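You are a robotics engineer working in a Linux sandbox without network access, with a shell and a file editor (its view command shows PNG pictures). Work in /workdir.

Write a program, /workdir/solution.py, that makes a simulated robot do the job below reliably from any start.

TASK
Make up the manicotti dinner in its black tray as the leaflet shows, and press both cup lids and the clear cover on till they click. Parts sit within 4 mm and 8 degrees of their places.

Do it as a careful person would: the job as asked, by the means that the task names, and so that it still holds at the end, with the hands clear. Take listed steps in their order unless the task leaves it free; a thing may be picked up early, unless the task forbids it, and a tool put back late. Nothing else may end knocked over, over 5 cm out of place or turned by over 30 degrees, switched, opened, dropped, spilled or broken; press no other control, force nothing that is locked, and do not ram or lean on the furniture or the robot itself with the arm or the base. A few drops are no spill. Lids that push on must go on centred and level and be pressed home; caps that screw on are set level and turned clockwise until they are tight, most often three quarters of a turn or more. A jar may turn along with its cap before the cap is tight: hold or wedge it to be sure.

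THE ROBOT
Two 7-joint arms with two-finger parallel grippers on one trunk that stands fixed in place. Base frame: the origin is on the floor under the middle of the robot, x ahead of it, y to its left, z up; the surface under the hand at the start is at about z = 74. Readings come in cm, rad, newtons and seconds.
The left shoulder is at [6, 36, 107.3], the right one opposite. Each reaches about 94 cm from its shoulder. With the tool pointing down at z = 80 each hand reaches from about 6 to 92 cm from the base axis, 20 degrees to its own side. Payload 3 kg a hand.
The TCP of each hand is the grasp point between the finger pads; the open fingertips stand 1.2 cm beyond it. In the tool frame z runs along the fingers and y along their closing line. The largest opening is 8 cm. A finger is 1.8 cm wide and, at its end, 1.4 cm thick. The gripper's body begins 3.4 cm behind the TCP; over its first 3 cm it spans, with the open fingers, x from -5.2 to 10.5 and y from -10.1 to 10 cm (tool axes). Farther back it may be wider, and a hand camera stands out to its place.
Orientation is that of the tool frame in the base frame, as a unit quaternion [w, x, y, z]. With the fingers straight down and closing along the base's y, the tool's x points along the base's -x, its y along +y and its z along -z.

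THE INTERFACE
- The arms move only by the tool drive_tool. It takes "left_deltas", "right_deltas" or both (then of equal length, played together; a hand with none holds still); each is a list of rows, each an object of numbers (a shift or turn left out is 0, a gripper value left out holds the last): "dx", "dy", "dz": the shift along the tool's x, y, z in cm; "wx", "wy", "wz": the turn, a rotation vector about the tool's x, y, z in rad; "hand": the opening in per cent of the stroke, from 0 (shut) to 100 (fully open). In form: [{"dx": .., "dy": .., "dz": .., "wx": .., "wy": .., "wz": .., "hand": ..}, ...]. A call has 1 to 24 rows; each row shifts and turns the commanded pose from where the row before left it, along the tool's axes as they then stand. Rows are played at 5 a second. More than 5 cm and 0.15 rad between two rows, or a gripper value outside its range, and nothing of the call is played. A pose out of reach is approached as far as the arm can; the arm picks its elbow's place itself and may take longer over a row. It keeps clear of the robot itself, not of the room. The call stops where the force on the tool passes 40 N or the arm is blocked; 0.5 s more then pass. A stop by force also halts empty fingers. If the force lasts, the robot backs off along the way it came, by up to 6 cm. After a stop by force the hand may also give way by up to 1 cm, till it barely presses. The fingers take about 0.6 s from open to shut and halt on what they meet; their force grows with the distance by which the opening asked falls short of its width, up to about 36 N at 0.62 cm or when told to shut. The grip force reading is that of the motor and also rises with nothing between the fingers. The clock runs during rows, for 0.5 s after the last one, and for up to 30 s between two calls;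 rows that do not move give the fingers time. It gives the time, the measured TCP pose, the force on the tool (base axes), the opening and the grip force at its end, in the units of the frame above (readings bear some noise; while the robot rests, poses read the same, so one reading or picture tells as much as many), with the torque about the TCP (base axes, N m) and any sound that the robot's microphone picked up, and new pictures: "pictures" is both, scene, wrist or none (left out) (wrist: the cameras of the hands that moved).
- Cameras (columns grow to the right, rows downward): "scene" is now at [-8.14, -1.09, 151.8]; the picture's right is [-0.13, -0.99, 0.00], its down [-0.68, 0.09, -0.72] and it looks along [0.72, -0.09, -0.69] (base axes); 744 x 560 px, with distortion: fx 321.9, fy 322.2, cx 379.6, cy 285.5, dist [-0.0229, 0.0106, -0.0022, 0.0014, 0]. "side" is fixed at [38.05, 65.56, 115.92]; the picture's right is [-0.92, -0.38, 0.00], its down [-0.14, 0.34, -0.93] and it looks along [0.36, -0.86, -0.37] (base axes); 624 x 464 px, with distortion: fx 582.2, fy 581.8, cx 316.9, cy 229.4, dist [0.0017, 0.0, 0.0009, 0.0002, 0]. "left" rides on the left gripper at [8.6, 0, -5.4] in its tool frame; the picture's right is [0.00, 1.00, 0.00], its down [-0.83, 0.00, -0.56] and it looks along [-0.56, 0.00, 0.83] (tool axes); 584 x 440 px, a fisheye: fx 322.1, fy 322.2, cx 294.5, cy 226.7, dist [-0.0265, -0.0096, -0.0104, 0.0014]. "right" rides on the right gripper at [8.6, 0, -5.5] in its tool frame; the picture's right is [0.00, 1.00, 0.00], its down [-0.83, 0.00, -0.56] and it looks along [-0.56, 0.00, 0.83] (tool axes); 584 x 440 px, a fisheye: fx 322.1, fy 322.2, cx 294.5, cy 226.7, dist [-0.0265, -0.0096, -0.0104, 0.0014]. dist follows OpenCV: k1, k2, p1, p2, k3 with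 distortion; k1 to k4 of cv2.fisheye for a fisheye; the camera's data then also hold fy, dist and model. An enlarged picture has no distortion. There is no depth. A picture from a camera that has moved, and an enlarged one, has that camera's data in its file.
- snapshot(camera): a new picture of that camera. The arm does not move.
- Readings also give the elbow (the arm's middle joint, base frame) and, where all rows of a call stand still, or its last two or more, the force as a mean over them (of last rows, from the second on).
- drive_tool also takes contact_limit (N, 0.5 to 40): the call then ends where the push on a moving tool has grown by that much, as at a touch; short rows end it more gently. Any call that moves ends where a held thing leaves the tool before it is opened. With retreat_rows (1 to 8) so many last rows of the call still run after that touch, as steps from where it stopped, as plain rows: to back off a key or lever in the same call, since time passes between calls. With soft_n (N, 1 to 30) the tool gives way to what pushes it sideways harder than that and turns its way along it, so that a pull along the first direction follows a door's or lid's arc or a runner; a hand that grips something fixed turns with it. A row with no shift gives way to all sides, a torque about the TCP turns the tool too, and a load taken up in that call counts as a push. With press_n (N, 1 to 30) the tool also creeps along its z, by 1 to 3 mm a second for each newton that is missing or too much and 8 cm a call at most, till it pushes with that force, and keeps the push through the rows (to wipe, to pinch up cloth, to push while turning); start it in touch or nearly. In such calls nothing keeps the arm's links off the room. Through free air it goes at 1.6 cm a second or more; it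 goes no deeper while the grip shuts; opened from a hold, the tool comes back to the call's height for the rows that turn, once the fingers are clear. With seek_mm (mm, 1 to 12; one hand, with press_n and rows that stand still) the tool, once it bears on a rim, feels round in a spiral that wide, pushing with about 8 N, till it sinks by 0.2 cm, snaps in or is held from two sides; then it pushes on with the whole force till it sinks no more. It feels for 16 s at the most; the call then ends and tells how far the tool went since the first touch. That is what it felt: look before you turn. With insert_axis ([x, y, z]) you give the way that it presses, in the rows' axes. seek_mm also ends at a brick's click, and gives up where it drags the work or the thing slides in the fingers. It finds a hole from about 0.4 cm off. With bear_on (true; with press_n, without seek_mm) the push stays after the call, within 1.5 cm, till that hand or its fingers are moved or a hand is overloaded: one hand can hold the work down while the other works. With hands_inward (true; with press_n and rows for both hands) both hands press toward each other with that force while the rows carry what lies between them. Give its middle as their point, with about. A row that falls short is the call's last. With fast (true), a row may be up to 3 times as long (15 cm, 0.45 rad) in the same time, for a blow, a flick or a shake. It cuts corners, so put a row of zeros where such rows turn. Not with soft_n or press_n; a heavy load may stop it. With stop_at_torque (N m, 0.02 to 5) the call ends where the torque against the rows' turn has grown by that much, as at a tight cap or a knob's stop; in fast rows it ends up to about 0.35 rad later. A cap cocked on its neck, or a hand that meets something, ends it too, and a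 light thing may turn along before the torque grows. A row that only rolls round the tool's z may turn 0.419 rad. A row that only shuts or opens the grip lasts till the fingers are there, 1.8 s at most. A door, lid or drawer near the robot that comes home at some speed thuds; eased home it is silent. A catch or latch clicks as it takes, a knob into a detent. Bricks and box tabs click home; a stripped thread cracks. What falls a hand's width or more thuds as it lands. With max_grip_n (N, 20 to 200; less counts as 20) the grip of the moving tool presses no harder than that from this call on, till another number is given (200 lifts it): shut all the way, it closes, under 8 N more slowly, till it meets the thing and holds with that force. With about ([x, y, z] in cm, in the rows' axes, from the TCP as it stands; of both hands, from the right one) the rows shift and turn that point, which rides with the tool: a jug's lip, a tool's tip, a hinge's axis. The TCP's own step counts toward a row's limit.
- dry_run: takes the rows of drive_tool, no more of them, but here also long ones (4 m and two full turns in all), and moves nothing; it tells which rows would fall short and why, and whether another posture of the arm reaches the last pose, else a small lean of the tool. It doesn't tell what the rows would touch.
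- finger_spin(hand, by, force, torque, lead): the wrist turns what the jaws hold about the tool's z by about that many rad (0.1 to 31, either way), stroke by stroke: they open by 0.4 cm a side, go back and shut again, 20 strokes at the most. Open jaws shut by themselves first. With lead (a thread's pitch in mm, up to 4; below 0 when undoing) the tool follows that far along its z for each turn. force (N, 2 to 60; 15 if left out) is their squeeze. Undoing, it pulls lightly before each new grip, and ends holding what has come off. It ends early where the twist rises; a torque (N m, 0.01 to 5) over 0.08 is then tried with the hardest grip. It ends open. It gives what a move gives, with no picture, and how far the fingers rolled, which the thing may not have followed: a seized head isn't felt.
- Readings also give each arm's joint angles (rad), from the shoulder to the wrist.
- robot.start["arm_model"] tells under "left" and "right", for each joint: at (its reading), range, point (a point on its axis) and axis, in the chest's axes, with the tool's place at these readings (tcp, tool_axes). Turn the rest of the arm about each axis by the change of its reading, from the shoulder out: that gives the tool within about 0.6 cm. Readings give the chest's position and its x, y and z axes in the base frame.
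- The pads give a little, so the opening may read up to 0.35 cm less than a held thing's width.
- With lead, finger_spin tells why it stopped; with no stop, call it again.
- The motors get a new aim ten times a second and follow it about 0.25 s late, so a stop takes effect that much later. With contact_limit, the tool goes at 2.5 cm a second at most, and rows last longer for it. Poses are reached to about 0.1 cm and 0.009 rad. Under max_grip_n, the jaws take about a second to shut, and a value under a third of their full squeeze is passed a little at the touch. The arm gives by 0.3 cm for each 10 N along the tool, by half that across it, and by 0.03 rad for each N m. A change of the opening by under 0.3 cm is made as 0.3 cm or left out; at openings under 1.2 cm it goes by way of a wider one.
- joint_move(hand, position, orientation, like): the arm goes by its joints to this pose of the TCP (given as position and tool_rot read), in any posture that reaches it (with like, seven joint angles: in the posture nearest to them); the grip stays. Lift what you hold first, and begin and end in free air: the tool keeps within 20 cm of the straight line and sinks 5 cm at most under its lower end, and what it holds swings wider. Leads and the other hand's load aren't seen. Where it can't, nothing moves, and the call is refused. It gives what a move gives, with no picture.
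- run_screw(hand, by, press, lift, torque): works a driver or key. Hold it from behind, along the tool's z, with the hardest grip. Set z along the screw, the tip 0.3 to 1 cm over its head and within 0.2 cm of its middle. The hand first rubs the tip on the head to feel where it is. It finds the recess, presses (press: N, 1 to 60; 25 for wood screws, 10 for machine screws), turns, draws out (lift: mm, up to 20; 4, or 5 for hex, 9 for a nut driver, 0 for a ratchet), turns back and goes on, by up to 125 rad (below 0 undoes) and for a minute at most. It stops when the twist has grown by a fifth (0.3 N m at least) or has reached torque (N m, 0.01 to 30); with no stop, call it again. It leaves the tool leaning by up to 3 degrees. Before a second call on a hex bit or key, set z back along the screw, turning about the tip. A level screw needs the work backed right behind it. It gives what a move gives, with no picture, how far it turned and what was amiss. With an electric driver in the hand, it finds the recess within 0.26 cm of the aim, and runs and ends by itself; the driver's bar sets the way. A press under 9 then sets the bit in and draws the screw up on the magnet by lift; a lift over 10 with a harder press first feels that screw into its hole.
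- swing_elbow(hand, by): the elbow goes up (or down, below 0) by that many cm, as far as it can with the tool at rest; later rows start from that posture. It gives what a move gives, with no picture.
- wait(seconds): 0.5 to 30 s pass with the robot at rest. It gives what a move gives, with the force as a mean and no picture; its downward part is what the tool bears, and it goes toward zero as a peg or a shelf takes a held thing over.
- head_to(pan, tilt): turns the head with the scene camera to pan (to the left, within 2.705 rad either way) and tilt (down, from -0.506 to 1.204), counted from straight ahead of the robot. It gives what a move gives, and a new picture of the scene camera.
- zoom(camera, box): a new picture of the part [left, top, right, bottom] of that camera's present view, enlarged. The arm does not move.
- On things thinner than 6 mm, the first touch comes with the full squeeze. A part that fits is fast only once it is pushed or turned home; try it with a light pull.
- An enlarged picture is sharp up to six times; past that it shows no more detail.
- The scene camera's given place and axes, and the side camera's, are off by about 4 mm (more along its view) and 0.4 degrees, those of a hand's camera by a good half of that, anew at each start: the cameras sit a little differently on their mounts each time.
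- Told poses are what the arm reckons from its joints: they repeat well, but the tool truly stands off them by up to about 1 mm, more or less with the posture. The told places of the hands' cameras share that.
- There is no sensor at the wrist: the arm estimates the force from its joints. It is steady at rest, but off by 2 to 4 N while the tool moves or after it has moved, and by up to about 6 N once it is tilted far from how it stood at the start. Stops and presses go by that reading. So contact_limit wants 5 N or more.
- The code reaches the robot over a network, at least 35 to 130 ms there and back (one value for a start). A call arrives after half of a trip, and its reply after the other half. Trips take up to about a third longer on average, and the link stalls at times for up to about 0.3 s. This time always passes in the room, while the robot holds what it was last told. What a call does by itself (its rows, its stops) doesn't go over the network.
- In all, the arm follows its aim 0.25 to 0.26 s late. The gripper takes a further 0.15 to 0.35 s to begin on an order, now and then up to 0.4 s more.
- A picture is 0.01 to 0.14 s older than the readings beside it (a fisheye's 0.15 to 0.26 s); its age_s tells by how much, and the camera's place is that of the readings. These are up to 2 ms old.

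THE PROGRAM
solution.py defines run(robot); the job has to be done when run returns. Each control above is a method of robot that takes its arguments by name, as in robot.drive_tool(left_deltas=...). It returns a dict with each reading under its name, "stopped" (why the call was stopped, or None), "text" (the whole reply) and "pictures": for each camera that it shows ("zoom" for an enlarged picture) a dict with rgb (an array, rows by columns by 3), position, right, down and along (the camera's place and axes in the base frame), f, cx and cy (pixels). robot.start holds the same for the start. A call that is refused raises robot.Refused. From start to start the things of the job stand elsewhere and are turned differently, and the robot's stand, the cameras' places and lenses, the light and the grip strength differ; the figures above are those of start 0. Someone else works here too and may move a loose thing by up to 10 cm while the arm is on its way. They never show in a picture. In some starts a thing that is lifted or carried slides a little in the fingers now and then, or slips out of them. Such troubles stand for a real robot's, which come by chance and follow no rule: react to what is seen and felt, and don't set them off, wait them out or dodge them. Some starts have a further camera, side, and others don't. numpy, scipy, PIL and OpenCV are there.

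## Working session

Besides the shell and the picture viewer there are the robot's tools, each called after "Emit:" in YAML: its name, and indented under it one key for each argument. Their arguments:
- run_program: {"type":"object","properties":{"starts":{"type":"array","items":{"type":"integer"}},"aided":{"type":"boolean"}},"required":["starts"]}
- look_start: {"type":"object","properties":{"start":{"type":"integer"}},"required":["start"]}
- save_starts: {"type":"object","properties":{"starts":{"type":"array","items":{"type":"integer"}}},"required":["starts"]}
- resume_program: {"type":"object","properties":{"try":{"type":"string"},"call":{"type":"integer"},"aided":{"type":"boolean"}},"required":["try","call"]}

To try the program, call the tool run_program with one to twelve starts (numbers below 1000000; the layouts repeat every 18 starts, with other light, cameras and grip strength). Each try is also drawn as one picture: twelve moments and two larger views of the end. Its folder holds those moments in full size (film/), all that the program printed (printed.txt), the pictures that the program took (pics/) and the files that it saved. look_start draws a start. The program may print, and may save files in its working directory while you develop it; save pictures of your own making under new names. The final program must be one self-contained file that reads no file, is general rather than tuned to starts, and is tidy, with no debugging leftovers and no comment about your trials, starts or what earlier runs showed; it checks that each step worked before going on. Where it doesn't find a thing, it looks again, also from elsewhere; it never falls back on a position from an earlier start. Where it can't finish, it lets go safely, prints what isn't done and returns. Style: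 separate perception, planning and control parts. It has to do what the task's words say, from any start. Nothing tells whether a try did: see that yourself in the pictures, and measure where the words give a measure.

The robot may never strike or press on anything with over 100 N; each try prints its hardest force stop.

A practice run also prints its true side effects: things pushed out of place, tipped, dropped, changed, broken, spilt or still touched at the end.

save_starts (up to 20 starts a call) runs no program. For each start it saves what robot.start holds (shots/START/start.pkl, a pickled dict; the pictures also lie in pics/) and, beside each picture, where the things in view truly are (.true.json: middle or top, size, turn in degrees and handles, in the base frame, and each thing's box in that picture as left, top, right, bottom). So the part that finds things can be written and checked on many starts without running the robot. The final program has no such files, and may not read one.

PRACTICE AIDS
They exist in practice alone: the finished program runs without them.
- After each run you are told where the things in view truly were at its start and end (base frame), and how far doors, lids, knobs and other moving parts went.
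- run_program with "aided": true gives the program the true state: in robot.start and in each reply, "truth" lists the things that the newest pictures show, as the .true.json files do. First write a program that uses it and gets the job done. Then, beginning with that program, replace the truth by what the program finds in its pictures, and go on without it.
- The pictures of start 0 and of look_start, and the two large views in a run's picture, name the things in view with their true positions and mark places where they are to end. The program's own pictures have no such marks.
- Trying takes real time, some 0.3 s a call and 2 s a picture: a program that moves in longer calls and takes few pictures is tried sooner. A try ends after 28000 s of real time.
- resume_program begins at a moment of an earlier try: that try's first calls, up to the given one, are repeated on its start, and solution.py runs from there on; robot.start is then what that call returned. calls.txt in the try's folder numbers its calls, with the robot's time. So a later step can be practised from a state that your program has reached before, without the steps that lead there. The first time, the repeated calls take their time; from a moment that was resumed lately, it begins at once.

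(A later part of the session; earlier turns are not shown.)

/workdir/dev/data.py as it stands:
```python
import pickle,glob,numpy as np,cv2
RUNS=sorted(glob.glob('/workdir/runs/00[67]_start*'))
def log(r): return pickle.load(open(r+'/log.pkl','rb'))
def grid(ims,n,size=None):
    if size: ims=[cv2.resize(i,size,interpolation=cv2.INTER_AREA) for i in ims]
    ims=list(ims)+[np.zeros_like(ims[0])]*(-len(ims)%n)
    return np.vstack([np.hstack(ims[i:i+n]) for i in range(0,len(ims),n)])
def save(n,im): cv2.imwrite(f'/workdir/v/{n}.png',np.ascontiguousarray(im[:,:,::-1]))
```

```bash
cd /workdir && cat src/d_world.py src/e_planning.py
```

```text
def model_of(kind, floor=0.0):
    return CoverModel() if kind is COVER else PartModel(kind, floor)


def tilt_of(form, pose):
    """By how many degrees a part leans."""
    if form is ROLL:
        return abs(90 - angle_between(pose.R[:, 0], Z))
    return 0.0 if form is BALL else angle_between(pose.R[:, 2], Z)


def tidied(form, pose):
    """The same pose with the turns that the part's shape doesn't show taken out."""
    if form is BALL:
        return Pose(pose.p)
    if form is ROLL:
        along = pose.R[:, 0] * (1 if pose.R[0, 0] >= 0 else -1)
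        side = unit(np.cross(Z, along))
        return Pose(pose.p, np.stack([along, side, np.cross(along, side)], 1))
    return pose if form is DOME else Pose(pose.p, swing(Z, pose.R[:, 2]))


def coloured_share(view, kind, pose):
    """How much of a part at that pose has its colour in the view."""
    if not kind.colour:
        return 1.0
    pixels = view.project(PartModel(kind).probes(pose, view.eye)[0])
    clear = sample(view.clear, pixels)
    return (sample(view.colour(kind.colour), pixels) * clear).sum() / max(clear.sum(), 10)


def with_label_ahead(views, pose):
    """The cover's pose, turned round if need be so that the printed label is where it belongs."""
    def print_contrast(candidate):
        contrasts = [0.0]
        for view in views:
            pixels = view.project(candidate.apply(LABEL))
            if sample(view.clear, pixels).min() > 0.5:
                contrasts.append(sample(view.tone((0.33, 0.33, 0.33)), pixels).std())
        return max(contrasts)

    return max((pose, pose @ Pose(R=turn(Z, 180))), key=print_contrast)


class World:
    """What is known of the table: the tray, the board, the leaflet, the parts and their seats."""

    def __init__(self):
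        self.tray = self.tray_home = self.board = None
        self.parts = []
        self.seats = leaflet_seats()

    # ---- where things are ----

    def over_tray(self, point, margin=0.0):
        return (np.abs(self.tray.inverse().apply(point)[..., :2]) < np.add(TRAY_HALF, margin)).all(-1)

    def over_board(self, point, margin=0.0):
        if self.board is None:
            return np.zeros(np.shape(point)[:-1], bool)
        return (np.abs(self.board.inverse().apply(point)[..., :2]) < np.add(BOARD_HALF, margin)).all(-1)

    def seat_pose(self, seat):
        return self.tray @ seat.local

    def seat_near(self, form, point, within=0.8):
        """The seat for that form which lies under the point, if there is one."""
        for seat in self.seats:
            ready = seat.under is None or seat.under.part is not None
            if seat.kind.form is form and ready and np.linalg.norm((self.seat_pose(seat).p - point)[:2]) < within:
                return seat
        return None

    def rest_height(self, form, point):
        """The height of the origin of such a part when it rests there."""
        seat = self.seat_near(form, point)
        if seat is not None:
            return self.seat_pose(seat).p[2]
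        if self.over_tray(point):
            return self.tray.p[2] + TRAY_DECK + form.foot
        return TABLE_Z + BOARD_THICKNESS * self.over_board(point) + form.foot

    def loose(self, kind):
        seated = [seat.part for seat in self.seats]
        return [part for part in self.parts if part.kind is kind and part not in seated]

    def is_free(self, part, pose, margin):
        """Whether the part would keep that far from all other parts at that pose."""
        others = [other.pose.apply(other.form.body) for other in self.parts if other is not part]
        return not others or cKDTree(np.vstack(others)).query(pose.apply(part.form.body))[0].min() > margin

    def is_in(self, part, seat):
        """Whether the part lies well in that seat."""
        goal = self.seat_pose(seat)
        off = part.pose.p - goal.p
        askew = angle_between(part.pose.R[:, 0], goal.R[:, 0]) if part.form in (ROLL, DOME) else 0
        return (np.linalg.norm(off[:2]) < 0.36 and abs(off[2]) < 0.25 and askew < 3.5
                and tilt_of(part.form, part.pose) < part.form.level_within)

    def obstacles(self, without=None):
        """Points on everything that is known to stand on the table, but for one part."""
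        if self.tray is None:
            return np.zeros((0, 3))
        walls = [rectangle(*np.subtract(TRAY_HALF, inset), 0.3, 0)[0] + TRAY_RIM * Z for inset in (0, TRAY_WALL)]
        deck = lattice([*np.negative(TRAY_HALF), TRAY_DECK], [*TRAY_HALF, TRAY_DECK], 0.6)
        holder = [rectangle(*np.subtract(HOLDER_HALF, inset), 0.6, 0)[0] + HOLDER_TOP * Z for inset in (0, 0.8)]
        points = [self.tray.apply(np.vstack([*walls, deck, *holder, LEAFLET_ZONE]))]
        if self.board is not None:
            top = lattice([*np.negative(BOARD_HALF), BOARD_THICKNESS], [*BOARD_HALF, BOARD_THICKNESS], 0.6)
            points.append(self.board.apply(top))
        return np.vstack(points + [part.pose.apply(part.form.body) for part in self.parts if part is not without])

    # ---- from afar ----

    def find_tray(self, overview, views):
        """Look for the tray all over the overview and fit it in the other views. Tells if it was found."""
        fits = [fit(TRAY, views, pose @ Pose(R=turn(Z, spin)), [1, 1, 0.3, 1e-4, 1e-4, 0.05], FAR_REACHES)
                for _, pose in search(overview, TRAY, WORK_MIDDLE, WORK_HALF, range(-90, 90, 6))[:3]
                for spin in (0, 180)]
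        pose, quality = max(fits, key=lambda result: result[1], default=(None, 0))
        if quality > 0.6:
            self.tray = self.tray_home = Pose([*pose.p[:2], TABLE_Z], turn(Z, pose.yaw))
        return quality > 0.6

    def find_board(self, overview):
        for _, pose in search(overview, BOARD, WORK_MIDDLE, WORK_HALF, range(-90, 90, 5))[:1]:
            self.board = fit(BOARD, [overview], pose, [1, 1, 0.02, 1e-4, 1e-4, 0.05], FAR_REACHES)[0]

    def find_loose_parts(self, looks):
        """Replace the parts that aren't seated by those seen in looks: (view, middle, half size)."""
        self.parts = [seat.part for seat in self.seats if seat.part is not None]
        for kind in KINDS:
            wanted = kind.count - sum(part.kind is kind for part in self.parts)
            if wanted == 0:
                continue
            height = TABLE_Z + kind.form.foot + (0 if kind in (LID, COVER) else BOARD_THICKNESS)
            matches = [(score, pose, view) for view, middle, half in looks
                       for score, pose in search(view, model_of(kind), np.append(middle, height), half,
                                                 self.yaws_of(kind.form))[:8] if score > 0.25]
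            found = []
            for score, pose, view in sorted(matches, key=lambda match: -match[0])[:12]:
                if not self.is_taken(kind, pose, view.eye):
                    pose, quality = self.refine_far(view, kind, pose)
                    found.append((quality * score ** 0.5, quality, pose, view))
            for _, quality, pose, view in sorted(found, key=lambda entry: -entry[0]):
                if wanted and quality > 0.4 and not self.is_taken(kind, pose, view.eye):
                    pose = with_label_ahead([look[0] for look in looks], pose) if kind is COVER else pose
                    self.parts.append(Part(kind, tidied(kind.form, pose)))
                    wanted -= 1

    @staticmethod
    def yaws_of(form, near=0.0, within=90):
        step = {ROLL: 9, DOME: 5}.get(form)
        return [0.0] if step is None else near + np.arange(-(within // step), within // step + 1) * step

    def is_taken(self, kind, pose, eye, but=None):
        """Whether a known part that looks alike already explains a match at that pose."""
        for part in self.parts:
            alike = part.kind is kind or {part.kind, kind} in ({SPINACH, PESTO}, {MARINARA, MEATBALL},
                                                                {MARINARA, CHEESE}, {LID, MEATBALL})
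            if part is not but and alike:
                rays = unit(part.pose.apply(part.form.body * 0.6) - eye)
                if np.linalg.norm(np.cross(rays, pose.p - eye), axis=1).min() < 0.7:
                    return True
        return False

    def refine_far(self, view, kind, pose):
        """Fit a match seen from afar, on whatever it must be resting."""
        spread = [1, 1, 0.02, 1e-4, 1e-4, 0.15 if kind.form in (ROLL, DOME) else 1e-4]
        pose, quality = fit(model_of(kind), [view], pose, spread, FAR_REACHES[1:])
        ray = (pose.p - view.eye) / (pose.p - view.eye)[2]
        heights = [self.tray.p[2] + seat.local.p[2] for seat in self.seats if seat.kind is kind][:1]
        heights += [TABLE_Z + kind.form.foot + thickness for thickness in (BOARD_THICKNESS, 0)]
        for height in heights:
            there = pose.shifted(ray * (height - pose.p[2]))
            if abs(self.rest_height(kind.form, there.p) - height) < 0.3:
                return there, quality
        return pose, quality

    # ---- from close by ----

    def in_front(self, view, part):
        """The view without the parts that stand between its camera and this one."""
        distance = np.linalg.norm(part.pose.p - view.eye)
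        return view.behind([other.pose.apply(other.form.skin) for other in self.parts
                            if other is not part and other.kind is not COVER
                            and np.linalg.norm(other.pose.p - view.eye) < distance])

    def see_tray(self, view, held=None):
        """Measure the tray afresh; the parts in it go along."""
        bodies = [part.pose.apply(part.form.skin) for part in self.parts]
        tray, quality = fit(TRAY, [view.behind(bodies)], self.tray_home,
                            [0.1, 0.1, 0.08, 0.003, 0.003, 0.004], (0.5, 0.3, 0.2, 0.12))
        if quality > 0.45:
            change = tray @ self.tray.inverse()
            for part in self.parts:
                if part is not held and self.over_tray(part.pose.p):
                    part.pose = change @ part.pose
            self.tray = tray
        return quality > 0.45

    def measure(self, view, kind, guess):
        """Fit a part that lies near guess: at rest on its support if the view agrees, else freely."""
        form = kind.form
        model = model_of(kind, self.tray.p[2] + TRAY_DECK + 0.1 if self.over_tray(guess.p) else 0)
        yaw = 0.2 if form in (ROLL, DOME) else 1e-4
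        lean = {BALL: 1e-4, DOME: 0.03}.get(form, 0.12)
        free, free_quality = fit(model, [view], guess, [1, 1, 0.8, lean, lean, yaw], NEAR_REACHES)
        free = tidied(form, free)
        ray = (free.p - view.eye) / (free.p - view.eye)[2]
        options = []
        for point in (free.p, free.p + 0.5 * ray, free.p - 0.5 * ray):
            height = self.rest_height(form, point)
            if abs(height - free.p[2]) < (0.9 if form is BALL else 0.55) and height not in options:
                options.append(height)
        if options and tilt_of(form, free) < form.level_within:
            height = min(options, key=lambda option: abs(option - free.p[2]))
            level = Pose(free.p + ray * (height - free.p[2]), turn(Z, free.yaw))
            level, quality = fit(model, [view], level, [1, 1, 0.05, 0.002, 0.002, yaw], NEAR_REACHES[1:])
            if quality > free_quality - 0.25:
                return tidied(form, level), quality
        return free, free_quality

    def see_part(self, view, part, within):
        """Measure a part afresh, looking up to that far from where it was. Tells if it was seen."""
        view, kind = self.in_front(view, part), part.kind
        guesses = [part.pose]
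        if within:
            yaws = self.yaws_of(part.form, part.pose.yaw, 20 if within < 4 else 90)
            guesses += [pose for score, pose in search(view, model_of(kind), part.pose.p, within, yaws)[:4]
                        if score > 0.2]
        results = []
        for guess in guesses:
            if not self.is_taken(kind, guess, view.eye, part):
                pose, quality = self.measure(view, kind, guess)
                if quality > 0.45 and coloured_share(view, kind, pose) > 0.25:
                    results.append((quality - 0.02 * np.linalg.norm(pose.p - part.pose.p), pose))
        results = [result for result in results if not self.is_taken(kind, result[1], view.eye, part)]
        if results:
            pose = max(results, key=lambda result: result[0])[1]
            turned_round = kind is COVER and pose.R[:, 0] @ part.pose.R[:, 0] < 0
            part.pose = pose @ Pose(R=turn(Z, 180)) if turned_round else pose
        return bool(results)

    def confirm(self, view, seat):
        """Whether the view shows the seat's part in it."""
        part, pose = seat.part, self.seat_pose(seat)
        part.pose = pose
        seen = self.see_part(view, part, 0) and np.linalg.norm((part.pose.p - pose.p)[:2]) < 0.6
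        part.pose = pose
        return seen

    def see_neighbours(self, view, part):
        """Measure the loose parts near this one afresh, as far as the view shows them well."""
        for other in self.parts:
            near = np.linalg.norm(other.pose.p - part.pose.p) < 10
            if other is not part and near and other in self.loose(other.kind) and other.kind is not COVER:
                if sample(view.clear, view.project(other.pose.apply(other.form.skin))).mean() > 0.8:
                    self.see_part(view, other, 0)


def measure_held(view, kind, tool, expected):
    """The pose of a held part in the tool's frame, where it may have slid or tipped between the pads."""
    form, model, guess = kind.form, model_of(kind), tool @ expected
    yaw = 0.015 if form in (ROLL, DOME) else 1e-4
    tip = 1e-4 if form is BALL else 0.1
    starts = [(0, 0), (0.6, 0)] + ([] if form is BALL else [(0.2, 0.1), (0.2, -0.1)])
    fits = []
    for sunk, tipped in starts:
        start = tool @ Pose(sunk * Z, turn(Y, np.degrees(tipped))) @ expected
        fits.append(fit(model, [view], start, [0.35, 0.12, 0.4, tip / 10, tip, yaw], NEAR_REACHES, tool.R))
    pose, quality = max(fits, key=lambda result: result[1] - 0.1 * np.linalg.norm(result[0].p - guess.p))
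    tipped = abs(np.degrees(Rotation.from_matrix(pose.R @ guess.R.T).as_rotvec() @ tool.R[:, 1]))
    if form is not BALL and tipped < 0.7 * form.level_within:
        pose, quality = fit(model, [view], Pose(pose.p, guess.R), [0.2, 0.12, 0.2, 0.003, 0.004, yaw],
                            NEAR_REACHES[1:], tool.R)
    return tool.inverse() @ pose, quality


# ======================================================================================
# Planning
# ======================================================================================

PITCHES = (-16, -8, 0, 4, 8, 12, 15)            # degrees that the fingers lean away from the hand's camera
WRIST_RANGE = (-120, 112)
LEAST_REACH, LEAST_ROOM = 0.6, 0.2
STOPOVER_COST = 1.5


def pointing_down(point, yaw=0.0, pitch=0.0):
    return Pose(point, turn(Z, yaw) @ turn(Y, -pitch) @ DOWN)


def bearing(side, point):
    """The direction, in degrees, in which the point lies from that arm's shoulder."""
    x, y, _ = point - SHOULDER[side]
    return np.degrees(np.arctan2(y, x))


def spare_reach(side, tool):
    """How much farther the arm could stretch at that pose of its tool."""
    along = tool.R[:, 2]
    wrist = tool.p - WRIST_TO_TCP * along - SHOULDER[side]
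    depth = wrist @ along
    return ARM_LENGTH - np.hypot(depth, np.sqrt(wrist @ wrist - depth ** 2) - WRIST_OFFSET)


def wrist_roll(side, tool):
    """About how the arm's last joint stands at that pose of its tool, in degrees."""
    roll = SIDES[side] * (Pose(R=tool.R @ DOWN).yaw - bearing(side, tool.p))
    return (roll + 225) % 360 - 225


def finger_room(tool, width, obstacles):
    """How far each finger can open from a part of that width; below zero where the hand doesn't fit."""
    local = tool.inverse().apply(obstacles)
    high = local[local[:, 2] < PALM_Z + 0.5]
    if any(((high > low - 0.5) & (high < top + 0.5)).all(1).any() for low, top in HAND_BOXES):
        return -np.inf
    if tool.apply(hand_points(width))[:, 2].min() < TABLE_Z + 0.05:
        return -np.inf
    x, y, z = np.abs(local[:, 0]), np.abs(local[:, 1]) - width / 2, local[:, 2]
    beside = (x < FINGER_HALF_WIDTH + 0.25) & (y > 0.05) & (z < FINGER[0][0])
    heights, _, backs = np.array(FINGER[::-1]).T
    return np.min(y[beside] - np.interp(z[beside], heights, backs), initial=2.0)


@dataclass
class Grasp:
    tool: Pose
    room: float
    cost: float


def grasps(form, pose, obstacles, tools=None):
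    """The best grasp of a part at that pose for each way to hold it: hand, pitch, shift and end.

    tools, the present poses of the hands, makes those grasps cheaper that need little turning.
    """
    near = obstacles[np.linalg.norm((obstacles - pose.p)[:, :2], axis=1) < 17]
    near = near[near[:, 2] > pose.p[2] - 3]
    best = {}
    for pitch, shift, spin in itertools.product(PITCHES, form.grip_shifts, form.spins):
        height = form.grip_height + 0.5 * abs(np.sin(np.radians(pitch)))
        tool = pose @ pointing_down(height * Z - shift * turn(Z, spin)[:, 0], spin, pitch)
        able = [side for side in SIDES if spare_reach(side, tool) > LEAST_REACH
                and WRIST_RANGE[0] < wrist_roll(side, tool) < WRIST_RANGE[1]]
        room = finger_room(tool, form.width, near) if able else 0
        for side in able if room > LEAST_ROOM else ():
            cost = (0.025 * abs(pitch) + 0.12 * abs(shift) + 0.003 * abs(wrist_roll(side, tool))
                    + 1.5 * max(1.8 - spare_reach(side, tool), 0) + 1.5 * max(1.0 - room, 0)
                    + 4 * max(0.45 - room, 0) + (0.004 * tools[side].gap(tool)[1] if tools else 0))
            way = (side, pitch, shift, spin if form is DOME else 0)
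            if way not in best or cost < best[way].cost:
                best[way] = Grasp(tool, room, cost)
    return best


@dataclass
class Move:
    """One hand takes a part and sets it in a seat; cost includes what is left to do after that."""

    side: str
    part: Part
    seat: Seat
    pick: Grasp
    place: Grasp
    cost: float


def cheapest_way(picks, places):
    """The cost and the way to hold a part that suit both ends of a move best."""
    return min(((pick.cost + places[way].cost, way) for way, pick in picks.items() if way in places),
               default=(np.inf, None))


def stopovers(world, part, seat):
    """Empty seats and free spots on the board where a part can wait for the other hand."""
    seats = [other for other in world.seats if other.kind.form is part.form and other is not seat
             and not other.clicks and world.is_free(part, world.seat_pose(other), 0.3)]
    spots = []
    if world.board is not None and part.form is not DOME:
        half = BOARD_HALF - np.abs(part.form.body[:, :2]).max(0) - 1.5
        height = BOARD_THICKNESS + part.form.foot
        poses = [world.board @ Pose(point) for point in lattice([*-half, height], [*half, height], 2.5)]
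        poses.sort(key=lambda pose: np.linalg.norm(pose.p - SHOULDER["right"]))
        free = (pose for pose in poses if world.is_free(part, pose, 1.5))
        spots = [Seat("board", part.kind, world.tray.inverse() @ pose) for pose in itertools.islice(free, 0, 6, 2)]
    return [stop for stop in seats + spots if np.linalg.norm(world.seat_pose(stop).p - part.pose.p) > 1.5]


def plan_move(world, part, seat, tools):
    """The next move that brings the part to its seat, straight or by a stopover; None if there is none."""
    obstacles = world.obstacles(without=part)
    picks = grasps(part.form, part.pose, obstacles, tools)
    places = grasps(part.form, world.seat_pose(seat), obstacles)
    cost, way = cheapest_way(picks, places)
    move = way and Move(way[0], part, seat, picks[way], places[way], cost)
    for stop in stopovers(world, part, seat) if picks and cost > STOPOVER_COST else ():
        there = grasps(part.form, world.seat_pose(stop), obstacles)
        first, way = cheapest_way(picks, there)
        total = first + cheapest_way(there, places)[0] + STOPOVER_COST * (1 if stop in world.seats else 2)
        if total < cost:
            cost, move = total, Move(way[0], part, stop, picks[way], there[way], total)
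    return move


def setting_pose(form, tool, held, goal):
    """The pose of the tool, near the given one, that brings a part held like that to the goal."""
    now = (tool @ held).R
    if form is DOME:
        correction = goal.R @ now.T
    elif form is ROLL:
        correction = swing(now[:, 0], goal.R[:, 0] * np.sign(now[:, 0] @ goal.R[:, 0]))
    else:
        correction = np.eye(3) if form is BALL else swing(now[:, 2], goal.R[:, 2])
    return Pose(goal.p - correction @ tool.R @ held.p, correction @ tool.R)


class Relief:
    """The height of what stands on the table, widened by a centimetre all round."""

    SIZE, CELL = 400, 0.5

    def __init__(self, obstacles):
        heights = np.full((self.SIZE, self.SIZE), TABLE_Z, np.float32)
        np.maximum.at(heights, self.cells(obstacles), obstacles[:, 2])
        self.heights = cv2.dilate(heights, np.ones((5, 5)))

    def cells(self, points):
        cells = np.rint((points - WORK_MIDDLE)[:, :2] / self.CELL).astype(int) + self.SIZE // 2
        return tuple(cells.clip(0, self.SIZE - 1).T)

    def safe_height(self, tool, bulk):
        """The lowest height of the TCP at which bulk, points in the tool's frame, clears everything."""
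        points = tool.apply(bulk)
        return tool.p[2] + (self.heights[self.cells(points)] - points[:, 2]).max()


def at_least(pose, height):
    return pose.shifted(max(height - pose.p[2], 0) * Z)


def route(side, start, end, bulk, relief, margin):
    """Poses that take the tool up, across and down to end, no higher than it must go."""
    middle = start.toward(end, 0.5)
    if abs(wrist_roll(side, start) - wrist_roll(side, end)
           + SIDES[side] * (bearing(side, start.p) - bearing(side, end.p))) > 180:
        middle = Pose(middle.p, turn(Z, 180) @ middle.R)
    ways = []
    for detour in (0, 4, 8):
        corners = [start, middle.shifted(-detour * X), end]
        height = margin + max(relief.safe_height(a.toward(b, share), bulk) for a, b in zip(corners, corners[1:])
                              for share in np.linspace(0, 1, 14))
        ways.append((height + 0.2 * detour, [at_least(pose, height) for pose in corners] + [end]))
    return min(ways, key=lambda way: way[0])[1]


def calibration_poses(side, tray):
    """Three poses that show the tray to a hand's camera from one point and different sides."""
    point = tray.p + 12 * Z
    while spare_reach(side, pointing_down(point)) < 3:
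        point = point + 0.5 * unit((SHOULDER[side] - point) * [1, 1, 0])
    return [pointing_down(point, bearing(side, point) + turned) for turned in (-55, 55, 0)]
```

```bash
cd /workdir && cat dev/hooks.py dev/lib2.py dev/build.sh; ls runs | tail -30; ls runs/009_start16
```

```text
# ---- development hooks ----
import pickle, time, builtins, traceback
np.set_printoptions(precision=2, suppress=True, linewidth=200)
KN={'frozen cheese manicotti':CHEESE,'frozen spinach manicotti':SPINACH,'frozen meatball':MEATBALL,'marinara portion cup':MARINARA,'pesto portion cup':PESTO,'portion cup lid':LID,'dome cover':COVER}
DEV=dict(truth=[],log=[],n=0,t=0,tag='',cook=None)
def note(*a):
    with open('out.txt','a') as f: f.write('[%d %.0fs] '%(DEV['n'],DEV['t'])+' '.join(map(str,a))+'\n')
def print(*a): builtins.print(*a); note('PRINT',*a)
def tpose(t): return Pose(np.subtract(t['centre'],[0,0,2.6*('cover' in t['name'])]),turn(Z,t['yaw']+(90 if 'manicotti' in t['name'] else 0)))
def err(kind,pose):
    c=[t for t in DEV['truth'] if KN.get(t['name']) is kind]
    if not c: return ''
    t=min(c,key=lambda t:np.linalg.norm(tpose(t).p-pose.p)); P=tpose(t); e=pose.p-P.p
    return 'ERR %s yaw %.1f tilt %.1f/%s %s'%(e,(pose.yaw-P.yaw+90)%180-90 if kind.form in(ROLL,DOME) else 0,tilt_of(kind.form,pose),t['tilt'] if kind.form is not BALL else 0,'BIG' if np.linalg.norm(e)>0.35 else '')
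class Spy:
    def __init__(s,robot): s.r=robot; s.start=robot.start; s.Refused=robot.Refused
    def __getattr__(s,name):
        def call(**kw):
            r=getattr(s.r,name)(**kw); DEV['n']+=1; DEV['t']=r.get('time_s',DEV['t'])
            if r.get('pictures') and 'truth' in r: DEV['truth']=r['truth']
            extra=[l for l in r['text'].split('\n') if not l.startswith(('time_s','left_','right_','left joints','right joints','chest','head','stopped in row')) and 'stops so far' not in l]
            if name in('drive_tool','wait') and (r['stopped'] or extra):
                h='left' if 'left_deltas' in kw else 'right'
                note('  ',name,{k:v for k,v in kw.items() if 'deltas' not in k},r[h+'_position'],r[h+'_wrist_force'],(r['stopped'] or '')[:90],[e[:140] for e in extra])
            return r
        return call
def keep(view,**k):
    c=DEV['cook']; w=c.world
    DEV['log'].append(dict(tag=DEV['tag'],n=DEV['n'],pic=view.picture,truth=DEV['truth'],tray=w.tray and (w.tray.p,w.tray.R),home=w.tray and (w.tray_home.p,w.tray_home.R),board=w.board and (w.board.p,w.board.R),
        parts=[(p.kind.name,p.pose.p,p.pose.R,next((i for i,s in enumerate(w.seats) if s.part is p),None)) for p in w.parts],calls=[],**k))
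def wrap(owner,name,after=None,before=None):
    f=getattr(owner,name) if owner else globals()[name]
    def g(*a,**k):
        b=before(*a,**k) if before else None
        r=f(*a,**k)
        if after: after(r,b,*a,**k)
        return r
    setattr(owner,name,g) if owner else globals().__setitem__(name,g)
def tagger(t):
    def b(*a,**k): DEV['tag']=t
    return b
for n in ('set_up','survey','inspect','close_in','line_up','check'): wrap(Cook,n,before=tagger(n))
wrap(Arm,'look',lambda v,b,arm:keep(v,hand=arm.side,tool=(arm.pose.p,arm.pose.R),opening=arm.opening,mount=arm.mount))
wrap(Head,'overview',lambda v,b,h:keep(v,hand=None,mount=h.mount))
wrap(Head,'close_ups',lambda L,b,h,o:[keep(l[0],hand=None,mount=h.mount,region=l[1:]) for l in L])
wrap(None,'calibrate',lambda r,b,*a:note('calibrate',r[0].p,'%.2f'%r[0].yaw,r[1][:3],np.degrees(r[1][3:]),'q%.2f'%r[2]))
wrap(World,'find_loose_parts',lambda r,b,w,l:[note('  loose',p.kind.name,p.pose.p,err(p.kind,p.pose)) for p in w.parts if p in w.loose(p.kind)])
def _sp(r,b,w,v,part,within):
    DEV['log'][-1]['calls'].append(('see_part',w.parts.index(part),within,(b.p,b.R),r,(part.pose.p,part.pose.R)))
    e=err(part.kind,part.pose)
    if within or 'BIG' in e or not r: note('  see',DEV['tag'],len(DEV['log'])-1,part.kind.name,within,r,part.pose.p,'%.0f'%part.pose.yaw,'moved',part.pose.p-b.p,e)
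wrap(World,'see_part',_sp,lambda w,v,part,within:part.pose)
wrap(World,'see_tray',lambda r,b,w,*a:note('  tray',r,w.tray.p-w.tray_home.p,'%.2f'%(w.tray.yaw-w.tray_home.yaw)))
def _mh(r,b,v,kind,tool,ex):
    DEV['log'][-1]['calls'].append(('held',kind.name,(ex.p,ex.R),(r[0].p,r[0].R),r[1]))
    note('  held',len(DEV['log'])-1,r[0].p-ex.p,'%.1f'%r[0].gap(ex)[1],'q%.2f'%r[1],err(kind,tool@r[0]))
wrap(None,'measure_held',_mh)
def _desc(g,side): T=Pose(R=g.tool.R@DOWN); return '%s yaw %.0f pitch %.0f room %.2f reach %.1f'%(g.tool.p,T.yaw,np.degrees(np.arcsin(T.R[2,0])),g.room,spare_reach(side,g.tool))
wrap(Cook,'pick',lambda r,b,c,arm,m:note('  gripped',arm.opening,arm.pose.p-m.pick.tool.p),lambda c,arm,m:note('MOVE',m.part.kind.name,m.side,'->',m.seat.name,'cost %.1f'%m.cost,'|',_desc(m.pick,m.side),'|',_desc(m.place,m.side)))
wrap(Cook,'line_up',lambda g,b,*a:DEV.__setitem__('goal',g))
wrap(Arm,'feel_toward',lambda r,b,arm,g:note('  felt',arm.pose.p-g.p,'%.2f'%arm.pose.gap(g)[1],arm.reply[arm.side+'_wrist_force']))
wrap(Cook,'check',lambda r,b,c,arm,m,seat:note('  checked',seat.part is not None,'off',m.part.pose.p-c.world.seat_pose(m.seat).p,'click',arm.clicked))
wrap(Cook,'__init__',lambda r,b,c,robot:DEV.__setitem__('cook',c))
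_run=run
def run(robot):
    t0=time.process_time()
    try: _run(Spy(robot))
    except Exception: note(traceback.format_exc()); builtins.print(traceback.format_exc()[-600:])
    note('cpu %.0f'%(time.process_time()-t0)); pickle.dump(DEV['log'],open('log.pkl','wb'))
import sys,glob,time,pickle,os; sys.path.insert(0,'/workdir/dev')
from data import grid,save,log
for f in sorted(glob.glob('/workdir/src/[a-f]*.py')): exec(compile(open(f).read(),f,'exec'))
np.set_printoptions(precision=2,suppress=True,linewidth=170)
KN={'frozen cheese manicotti':CHEESE,'frozen spinach manicotti':SPINACH,'frozen meatball':MEATBALL,'marinara portion cup':MARINARA,'pesto portion cup':PESTO,'portion cup lid':LID,'dome cover':COVER}
BY={k.name:k for k in KINDS}
def runs(*pats): return sorted(r for p in pats for r in glob.glob(f'/workdir/runs/{p}') if os.path.exists(r+'/log.pkl'))
def tpose(t): return Pose(np.subtract(t['centre'],[0,0,2.6*('cover' in t['name'])]),turn(Z,t['yaw']+(90 if 'manicotti' in t['name'] else 0)))
def true(e,kind,p): return min((t for t in e['truth'] if KN.get(t['name']) is kind),key=lambda t:np.linalg.norm(tpose(t).p-p),default=None)
def tool(e): return Pose(*e['tool'])
def view(e): return (View(e['pic'],tool(e),e['opening']) if e['hand'] else View(e['pic'])).mounted(e['mount'])
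def world(e):
    W=World(); W.tray=Pose(*e['tray']); W.tray_home=Pose(*e['home']); W.board=e['board'] and Pose(*e['board'])
    for n,p,R,s in e['parts']:
        W.parts.append(Part(BY[n],Pose(p,R)))
        if s is not None: W.seats[s].part=W.parts[-1]
    return W
def draw(v,model,pose,reach=0.12,s=2,im=None,c=(255,0,255)):
    if im is None: im=cv2.resize(v.picture['rgb'],None,fx=s,fy=s,interpolation=cv2.INTER_CUBIC)
    pts=model.outline(pose,v.eye)[0]
    for u in (v.project(pts)+.5)*s-.5: cv2.circle(im,tuple(int(round(a)) for a in u),1,c,-1)
    if reach:
        for u in (find_edges(v,model,pose,reach)[1]+.5)*s-.5: cv2.circle(im,tuple(int(round(a)) for a in u),1,(0,255,255),-1)
    return im
def dots(im,v,pts,s,c):
    for u in (v.project(pts)+.5)*s-.5: cv2.circle(im,tuple(int(round(a)) for a in u),1,c,-1)
def crop(im,uv,s,r=170):
    im=cv2.copyMakeBorder(im,r,r,r,r,cv2.BORDER_CONSTANT); x,y=np.clip(np.int32(uv*s),0,[im.shape[1]-2*r,im.shape[0]-2*r]); return im[y:y+2*r,x:x+2*r]
#!/bin/sh
# usage: build.sh [extra files appended]
cd /workdir && cat src/[a-f]*.py "$@" > solution.py && python -c "import solution" && wc -l solution.py
002_start0
003_start0
004_start0
005_start0
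006_start1
006_start2
006_start3
006_start4
006_start5
006_start6
007_start10
007_start11
007_start12
007_start13
007_start2
007_start7
007_start8
007_start9
008_start14
008_start15
009_start16
009_start17
009_start18
009_start19
009_start20
009_start21
009_start22
009_start23
009_start24
009_start25
calls.txt
film
film.png
log.pkl
out.txt
pics
printed.txt
solution.py
```

```bash
cd /workdir && for s in 16 24; do echo "=== $s"; awk '/MOVE pesto/{f=1} f' runs/009_start$s/out.txt | cut -c1-260 | head -48; done
```

```text
=== 16
[289 434s] MOVE pesto cup right -> front cup pocket cost 0.3 | [64.69 17.7  78.83] yaw 15 pitch 4 room 2.00 reach 1.9 | [ 73.38 -23.41  78.05] yaw 15 pitch 4 room 1.40 reach 12.9
[292 439s]   felt [0.1  0.01 0.05] 0.18 [0.8, -0.7, 0.4]
[293 441s]   gripped 4.56 [0.08 0.02 0.03]
[294 446s]    drive_tool {} [70.7, -11.17, 82.86] [1.0, 0.4, -1.1]  ['heard: crack']
[297 450s]   held 65 [-0.29 -0.04  0.17] 0.1 q0.57 ERR [ 0.31  0.08 -0.13] yaw 0.0 tilt 0.2/0 
[297 450s]   tray True [-0.02 -0.03 -0.01] -0.01
[299 453s]    drive_tool {'contact_limit': 5} [73.12, -23.53, 78.86] [0.6, -0.4, 0.3] stopped in row 7 (right hand): the force on the tool changed by as much as was asked; the  []
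[299 453s]   felt [ 0.   -0.1   0.93] 0.24 [0.6, -0.4, 0.3]
[301 456s]    drive_tool {'contact_limit': 5} [73.34, -23.39, 78.08] [1.6, -0.4, 0.3] stopped in row 6 (right hand): the force on the tool changed by as much as was asked; the  []
[301 456s]   felt [0.02 0.04 0.15] 0.30 [1.6, -0.4, 0.3]
[307 461s]   tray True [-0.01 -0.05 -0.02] -0.04
[307 461s]   see check 66 pesto cup 3.0 True [ 73.83 -23.24  75.65] -0 moved [ 0.41  0.17 -0.53] ERR [ 0.53  0.26 -0.55] yaw 0.0 tilt 4.6/0 BIG
[307 461s]   checked False off [ 0.41  0.17 -0.53] click False
[310 464s]   see close_in 67 pesto cup 11.0 True [ 73.64 -23.19  75.74] 0 moved [-0.19  0.05  0.1 ] ERR [ 0.34  0.31 -0.46] yaw 0.0 tilt 5.7/0 BIG
[313 466s]   see close_in 68 pesto cup 3.0 True [ 73.66 -23.12  75.79] 0 moved [0.02 0.08 0.05] ERR [ 0.36  0.38 -0.41] yaw 0.0 tilt 4.3/0 BIG
[313 466s] MOVE pesto cup right -> front cup pocket cost 0.1 | [ 73.52 -23.11  77.59] yaw 45 pitch 3 room 1.89 reach 12.7 | [ 73.42 -23.42  77.98] yaw 15 pitch 0 room 1.40 reach 11.5
[316 472s]   felt [-0.08  0.06 -0.01] 0.12 [1.5, 0.1, 0.0]
[318 476s] PRINT pesto cup for the front cup pocket: the fingers missed the part; looking again
[325 483s]   loose clear cover [ 76.41 -42.72  74.  ] ERR [0.01 0.08 0.  ] yaw 0.3 tilt 0.0/0 
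[325 483s]   loose cup lid [ 60.31 -13.93  74.5 ] ERR [-0.09  0.07  0.  ] yaw 0.0 tilt 0.0/0 
[325 483s]   loose cup lid [ 60.22 -23.14  74.5 ] ERR [-0.08  0.06  0.  ] yaw 0.0 tilt 0.0/0 
[325 483s]   loose marinara cup [66.23 27.24 77.  ] ERR [0.03 0.14 0.  ] yaw 0.0 tilt 0.0/0 
[325 483s]   loose pesto cup [ 73.33 -23.35  76.18] ERR [ 0.03 -0.05 -0.02] yaw 0.0 tilt 0.0/0 
[328 491s]   see close_in 73 pesto cup 11.0 True [ 73.71 -23.15  75.62] -0 moved [ 0.38  0.2  -0.56] ERR [ 0.41  0.15 -0.58] yaw 0.0 tilt 7.1/0 BIG
[331 494s]   see close_in 74 pesto cup 3.0 True [ 73.67 -22.88  75.76] 0 moved [-0.04  0.27  0.14] ERR [ 0.37  0.42 -0.44] yaw 0.0 tilt 4.2/0 BIG
[331 494s] MOVE pesto cup right -> front cup pocket cost 0.1 | [ 73.54 -22.87  77.56] yaw 45 pitch 3 room 1.73 reach 12.6 | [ 73.42 -23.42  77.98] yaw 15 pitch 0 room 1.40 reach 11.5
[334 499s]   felt [-0.05  0.1  -0.04] 0.36 [0.9, -0.8, 0.3]
[336 503s] PRINT pesto cup for the front cup pocket: the fingers missed the part; looking again
[343 510s]   loose clear cover [ 76.4  -42.72  74.  ] ERR [0.   0.08 0.  ] yaw 0.3 tilt 0.0/0 
[343 510s]   loose cup lid [ 60.22 -23.14  74.5 ] ERR [-0.08  0.06  0.  ] yaw 0.0 tilt 0.0/0 
[343 510s]   loose cup lid [ 60.3  -13.94  74.5 ] ERR [-0.1   0.06  0.  ] yaw 0.0 tilt 0.0/0 
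[343 510s]   loose marinara cup [66.23 27.24 77.  ] ERR [0.03 0.14 0.  ] yaw 0.0 tilt 0.0/0 
[343 510s]   loose pesto cup [ 73.33 -23.19  76.18] ERR [ 0.03 -0.09 -0.02] yaw 0.0 tilt 0.0/0 
[346 518s]   see close_in 79 pesto cup 11.0 True [ 73.73 -22.98  75.61] -0 moved [ 0.39  0.21 -0.57] ERR [ 0.43  0.12 -0.59] yaw 0.0 tilt 6.9/0 BIG
[349 522s]   see close_in 80 pesto cup 3.0 True [ 73.71 -22.7   75.74] 0 moved [-0.01  0.28  0.13] ERR [ 0.41  0.4  -0.46] yaw 0.0 tilt 4.4/0 BIG
[349 522s] MOVE pesto cup right -> front cup pocket cost 0.1 | [ 73.58 -22.68  77.54] yaw 45 pitch 3 room 1.84 reach 12.5 | [ 73.42 -23.42  77.98] yaw 15 pitch 0 room 1.40 reach 11.5
[352 528s]   felt [-0.1   0.   -0.06] 0.17 [0.8, 0.0, -0.4]
[354 532s] PRINT pesto cup for the front cup pocket: the fingers missed the part; looking again
[361 540s]   loose clear cover [ 76.41 -42.72  74.  ] ERR [0.01 0.08 0.  ] yaw 0.3 tilt 0.0/0 
[361 540s]   loose cup lid [ 60.22 -23.14  74.5 ] ERR [-0.08  0.06  0.  ] yaw 0.0 tilt 0.0/0 
[361 540s]   loose cup lid [ 60.31 -13.94  74.5 ] ERR [-0.09  0.06  0.  ] yaw 0.0 tilt 0.0/0 
[361 540s]   loose marinara cup [66.23 27.24 77.  ] ERR [0.03 0.14 0.  ] yaw 0.0 tilt 0.0/0 
[361 540s]   loose pesto cup [ 73.32 -23.13  76.18] ERR [ 0.02 -0.03 -0.02] yaw 0.0 tilt 0.0/0 
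[364 548s]   see close_in 85 pesto cup 11.0 True [ 73.72 -22.93  75.59] -0 moved [ 0.4   0.21 -0.59] ERR [ 0.42  0.17 -0.61] yaw 0.0 tilt 7.4/0 BIG
[367 552s]   see close_in 86 pesto cup 3.0 True [ 73.68 -22.62  75.76] 0 moved [-0.04  0.31  0.16] ERR [ 0.38  0.48 -0.44] yaw 0.0 tilt 4.3/0 BIG
[370 555s]   see close_in 87 pesto cup 3.0 True [ 73.76 -22.65  75.63] -0 moved [ 0.08 -0.03 -0.13] ERR [ 0.46  0.45 -0.57] yaw 0.0 tilt 5.4/0 BIG
[370 555s] MOVE pesto cup right -> front cup pocket cost 0.1 | [ 73.59 -22.65  77.42] yaw 45 pitch 4 room 1.82 reach 12.9 | [ 73.42 -23.42  77.98] yaw 15 pitch 0 room 1.40 reach 11.5
[373 560s]   felt [ 0.06 -0.02  0.05] 0.06 [0.7, -1.0, 1.1]
=== 24
[288 429s] MOVE pesto cup right -> front cup pocket cost 0.1 | [67.48 12.52 78.79] yaw 0 pitch -0 room 2.00 reach 2.0 | [ 73.45 -23.43  78.04] yaw 15 pitch -0 room 1.35 reach 11.5
[291 434s]   felt [-0.09  0.05  0.11] 0.33 [0.1, -0.6, -0.6]
[292 436s]   gripped 4.64 [-0.1   0.08  0.11]
[293 441s]    drive_tool {} [72.18, -16.45, 82.76] [-2.0, -1.1, -2.6]  ['heard: crack']
[296 444s]   held 60 [-0.47  0.    0.22] 0.1 q0.59 ERR [ 0.31  0.14 -0.1 ] yaw 0.0 tilt 0.3/0 BIG
[296 444s]   tray True [0.07 0.01 0.03] 0.06
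[298 447s]    drive_tool {'contact_limit': 5} [73.08, -23.46, 78.85] [-0.3, -1.9, -1.3] stopped in row 8 (right hand): the force on the tool changed by as much as was asked; the  []
[298 447s]   felt [-0.01  0.04  0.85] 0.43 [-0.3, -1.9, -1.3]
[300 450s]    drive_tool {'contact_limit': 5} [73.3, -23.5, 78.76] [0.2, 0.2, 0.2] stopped in row 6 (right hand): the force on the tool changed by as much as was asked; the  []
[300 450s]   felt [ 0.01 -0.    0.76] 0.55 [0.2, 0.2, 0.2]
[302 452s]    drive_tool {'contact_limit': 5} [72.82, -23.49, 78.82] [-0.1, 0.7, -0.4] stopped in row 5 (right hand): the force on the tool changed by as much as was asked; the  []
[302 452s]   felt [-0.07  0.01  0.82] 0.36 [-0.1, 0.7, -0.4]
[304 455s]    drive_tool {'contact_limit': 5} [73.09, -23.29, 78.74] [2.0, 0.4, -2.3] stopped in row 6 (right hand): the force on the tool changed by as much as was asked; the  []
[304 455s]   felt [0.   0.01 0.74] 0.24 [2.0, 0.4, -2.3]
[306 458s]    drive_tool {'contact_limit': 5} [73.13, -23.69, 78.81] [0.7, 1.0, -0.2] stopped in row 5 (right hand): the force on the tool changed by as much as was asked; the  []
[306 458s]   felt [0.04 0.01 0.81] 0.31 [0.7, 1.0, -0.2]
[312 464s]   tray True [0.01 0.   0.01] 0.00
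[312 464s]   see check 61 pesto cup 3.0 True [ 73.95 -23.23  75.72] -0 moved [ 0.48  0.15 -0.49] ERR [ 0.45  0.17 -0.48] yaw 0.0 tilt 3.6/0 BIG
[312 464s]   checked False off [ 0.48  0.15 -0.49] click False
[315 467s]   see close_in 62 pesto cup 11.0 True [ 73.65 -23.3   76.03] 0 moved [-0.3  -0.07  0.31] ERR [ 0.15  0.1  -0.17] yaw 0.0 tilt 4.3/0 
[318 472s]   see close_in 63 marinara cup 11.0 True [64.89 21.72 77.02] -0 moved [-0.   -0.04 -0.  ] ERR [-0.01  0.02  0.02] yaw 0.0 tilt 0.0/0 
[321 474s]   see close_in 64 marinara cup 3.0 True [64.87 21.74 77.01] 0 moved [-0.01  0.02 -0.01] ERR [-0.03  0.04  0.01] yaw 0.0 tilt 0.0/0 
[321 474s] MOVE marinara cup right -> back cup pocket cost 0.8 | [64.87 21.74 78.94] yaw 45 pitch 15 room 2.00 reach 2.5 | [ 81.67 -23.41  78.14] yaw 15 pitch 15 room 1.59 reach 8.0
[324 479s]   felt [ 0.04 -0.01 -0.02] 0.31 [-1.9, 0.2, -0.4]
[325 481s]   gripped 4.83 [ 0.04 -0.02 -0.03]
[329 491s]   held 65 [-0.04 -0.03  0.02] 0.0 q0.88 ERR [ 0.08  0.05 -0.01] yaw 0.0 tilt 0.2/0 
[329 491s]   tray True [-0.    0.03  0.01] 0.01
[331 495s]    drive_tool {'contact_limit': 5} [81.65, -23.34, 78.12] [-0.9, -1.1, 0.9] stopped in row 9 (right hand): the force on the tool changed by as much as was asked; the  []
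[331 495s]   felt [0.04 0.02 0.21] 0.34 [-0.9, -1.1, 0.9]
[337 501s]   tray True [ 0.03 -0.    0.02] -0.02
[337 501s]   see check 66 marinara cup 3.0 True [ 81.62 -23.35  76.26] -0 moved [-0.06  0.07  0.04] ERR [-0.08  0.05  0.06] yaw 0.0 tilt 0.0/0 
[337 501s]   checked True off [-0.06  0.07  0.04] click False
[340 504s]   see close_in 67 cup lid 11.0 True [ 62.36 -23.98  74.48] -0 moved [ 0.07 -0.04 -0.02] ERR [-0.04  0.02 -0.02] yaw 0.0 tilt 0.0/0 
[343 506s]   see close_in 68 cup lid 3.0 True [ 62.35 -23.96  74.48] -0 moved [-0.    0.02 -0.  ] ERR [-0.05  0.04 -0.02] yaw 0.0 tilt 0.0/0 
[343 506s] MOVE cup lid right -> top of the marinara cup cost 0.0 | [ 62.35 -23.96  75.4 ] yaw 15 pitch -0 room 2.00 reach 21.8 | [ 81.68 -23.42  78.89] yaw 15 pitch 0 room 2.00 reach 3.6
[346 511s]   felt [ 0.03 -0.01 -0.04] 0.47 [0.0, 0.3, 0.3]
[347 513s]   gripped 5.7 [ 0.04 -0.02 -0.03]
[350 518s]   held 69 [ 0.06  0.   -0.07] 0.0 q0.89 ERR [-0.05  0.03 -0.02] yaw 0.0 tilt 0.3/1 
[350 518s]   tray True [ 0.07 -0.01 -0.03] 0.02
[352 521s]    drive_tool {'contact_limit': 5} [81.84, -23.41, 78.92] [-0.3, -0.9, 0.2] stopped in row 9 (right hand): the force on the tool changed by as much as was asked; the  []
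[352 521s]   felt [ 0.04 -0.01  0.4 ] 0.22 [-0.3, -0.9, 0.2]
[353 524s]    drive_tool {'press_n': 14} [81.85, -23.37, 78.76] [-4.4, -0.8, 14.5]  ['heard: snap']
[359 531s]   tray True [ 0.1  -0.01 -0.02] 0.02
[359 531s]   see check 70 cup lid 3.0 True [ 81.78 -23.38  77.97] -0 moved [0.01 0.04 0.03] ERR [-0.02  0.02  0.07] yaw 0.0 tilt 0.0/0 
[359 531s]   checked True off [0.01 0.04 0.03] click True
[362 535s]   see close_in 71 cup lid 11.0 True [60.77 -7.05 74.46] -0 moved [-0.   -0.03 -0.04] ERR [-0.03  0.05 -0.04] yaw 0.0 tilt 0.0/0 
[365 537s]   see close_in 72 cup lid 3.0 True [60.78 -7.07 74.46] -0 moved [ 0.01 -0.03 -0.  ] ERR [-0.02  0.03 -0.04] yaw 0.0 tilt 0.0/0 
[365 537s] MOVE cup lid right -> top of the pesto cup cost 0.1 | [60.78 -7.07 75.38] yaw 15 pitch -0 room 2.00 reach 17.6 | [ 73.57 -23.39  78.85] yaw 15 pitch 0 room 1.88 reach 11.5
```

```bash
cd /workdir && grep -A3 -E "MOVE (pesto|marinara)" runs/00[89]*/out.txt | grep -E "gripped|crack" | cut -c1-120 | awk -F'/' '{print $2, $3}' | awk '{k=$1; c[k]++; if(c[k]<=3) print}'; grep -c crack runs/00[6-9]*/out.txt runs/00[67]*/printed.txt | grep -v ':0'; grep -n -B3 -A3 crack runs/009_start18/calls.txt | cut -c1-300; grep -n -i "grip\b\|max_grip" runs/009_start18/calls.txt | cut -c1-200 | head -20
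```

```text
008_start14 out.txt-[239 362s]   gripped 4.8 [-0.1  -0.02 -0.02]
008_start14 out.txt-[263 395s]   gripped 4.87 [-0.01  0.08 -0.07]
008_start14 out.txt-[287 427s]   gripped 4.8 [ 0.    0.   -0.03]
008_start15 out.txt-[289 448s]   gripped 4.86 [0.01 0.04 0.01]
008_start15 out.txt-[311 481s]   gripped 4.86 [-0.02 -0.02  0.01]
009_start16 out.txt-[293 441s]   gripped 4.56 [0.08 0.02 0.03]
009_start16 out.txt-[294 446s]    drive_tool {} [70.7, -11.17, 82.86] [1.0, 0.4, -1.1]  ['heard: crack']
009_start17 out.txt-[420 649s]   gripped 4.77 [-0.12  0.01  0.  ]
009_start17 out.txt-[442 680s]   gripped 4.82 [-0.04  0.01  0.03]
009_start18 out.txt-[273 422s]    drive_tool {'max_grip_n': 25} [60.24, 10.94, 78.82] [0.9, -0.5, -0.6]  ['heard: c
009_start18 out.txt-[273 422s]   gripped 4.56 [ 0.01 -0.    0.03]
009_start20 out.txt-[325 530s]   gripped 4.86 [-0.03  0.03 -0.02]
009_start20 out.txt-[347 564s]   gripped 4.83 [-0.01 -0.03 -0.08]
009_start21 out.txt-[268 405s]   gripped 4.88 [ 0.02  0.03 -0.05]
009_start21 out.txt-[290 437s]   gripped 4.84 [ 0.01 -0.03  0.06]
009_start22 out.txt-[300 482s]   gripped 4.83 [-0.08 -0.   -0.01]
009_start22 out.txt-[322 516s]   gripped 4.81 [ 0.02 -0.02  0.09]
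009_start23 out.txt-[286 447s]   gripped 4.88 [ 0.01  0.03 -0.04]
009_start23 out.txt-[308 479s]   gripped 4.85 [-0.03 -0.   -0.07]
009_start24 out.txt-[292 436s]   gripped 4.64 [-0.1   0.08  0.11]
009_start24 out.txt-[293 441s]    drive_tool {} [72.18, -16.45, 82.76] [-2.0, -1.1, -2.6]  ['heard: crack']
009_start24 out.txt-[325 481s]   gripped 4.83 [ 0.04 -0.02 -0.03]
009_start25 out.txt-[266 423s]   gripped 4.62 [ 0.09 -0.03  0.02]
009_start25 out.txt-[267 429s]    drive_tool {} [70.43, -13.83, 82.74] [0.4, -0.2, -0.8]  ['heard: crack']
009_start25 out.txt-[291 460s]   gripped 4.69 [-0.1  -0.05 -0.03]
runs/009_start16/out.txt:1
runs/009_start18/out.txt:1
runs/009_start24/out.txt:1
runs/009_start25/out.txt:1
```

```bash
cd /workdir && ls runs/007_start2 runs/006_start1; grep -n -i "cup" runs/007_start*/printed.txt runs/007_start*/out.txt runs/006*/out.txt 2>/dev/null | grep -i -E "grip|width" | cut -c1-200 | head -40; grep -n -i "max_grip\|squeeze" dev/aided.py | head
```

```text
runs/006_start1:
calls.txt
film
film.png
log.pkl
pics
printed.txt
solution.py

runs/007_start2:
calls.txt
film
film.png
log.pkl
out.txt
pics
printed.txt
solution.py
145:            b.st=robot.drive_tool(**{h+'_deltas':[{'hand':0},{},{}]},max_grip_n=200 if 'cup' not in name else 25)
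```

```bash
cd /workdir && sed -n 270,276p runs/009_start18/calls.txt | cut -c1-700; echo; sed -n 290,296p runs/009_start16/calls.txt | cut -c1-500; grep -n "gripped" runs/009_start{16,18,24,25,21,23}/out.txt | awk '{printf "%s %s; ", substr($1,6,11), $4} END{print ""}'
```

```text
270 415.6 s drive_tool
271 417.0 s drive_tool
272 419.9 s drive_tool
273 422.1 s drive_tool
274 427.6 s drive_tool
275 429.6 s drive_tool
276 430.6 s wait

290 434.6 s drive_tool
291 435.7 s drive_tool
292 438.6 s drive_tool
293 440.8 s drive_tool
294 446.1 s drive_tool
295 448.9 s drive_tool
296 449.9 s wait
009_start16 2.61; 009_start16 2.64; 009_start16 2.61; 009_start16 2.61; 009_start16 2.61; 009_start16 2.61; 009_start16 2.61; 009_start16 3.54; 009_start16 3.54; 009_start16 3.51; 009_start16 3.54; 009_start16 4.56; 009_start18 2.64; 009_start18 2.64; 009_start18 2.64; 009_start18 2.64; 009_start18 2.64; 009_start18 2.6; 009_start18 3.53; 009_start18 3.53; 009_start18 3.53; 009_start18 4.56; 009_start24 2.62; 009_start24 2.62; 009_start24 2.62; 009_start24 2.62; 009_start24 2.62; 009_start24 2.62; 009_start24 2.62; 009_start24 3.55; 009_start24 3.55; 009_start24 3.52; 009_start24 3.52; 009_start24 4.64; 009_start24 4.83; 009_start24 5.7; 009_start24 5.66; 009_start24 1.73; 009_start25 2.62; 009_start25 2.62; 009_start25 2.62; 009_start25 2.62; 009_start25 2.62; 009_start25 2.62; 009_start25 2.62; 009_start25 3.5; 009_start25 3.5; 009_start25 3.53; 009_start25 4.62; 009_start25 4.69; 009_start25 5.63; 009_start25 5.71; 009_start25 1.71; 009_start21 2.64; 009_start21 2.64; 009_start21 2.64; 009_start21 2.64; 009_start21 2.64; 009_start21 2.64; 009_start21 2.64; 009_start21 3.56; 009_start21 3.52; 009_start21 3.52; 009_start21 4.88; 009_start21 4.84; 009_start21 5.72; 009_start21 5.64; 009_start21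 1.72; 009_start23 2.63; 009_start23 2.63; 009_start23 2.63; 009_start23 2.63; 009_start23 2.63; 009_start23 2.63; 009_start23 2.63; 009_start23 3.51; 009_start23 3.51; 009_start23 3.55; 009_start23 3.55; 009_start23 4.88; 009_start23 4.85; 009_start23 5.74; 009_start23 5.7; 009_start23 1.74; 
```

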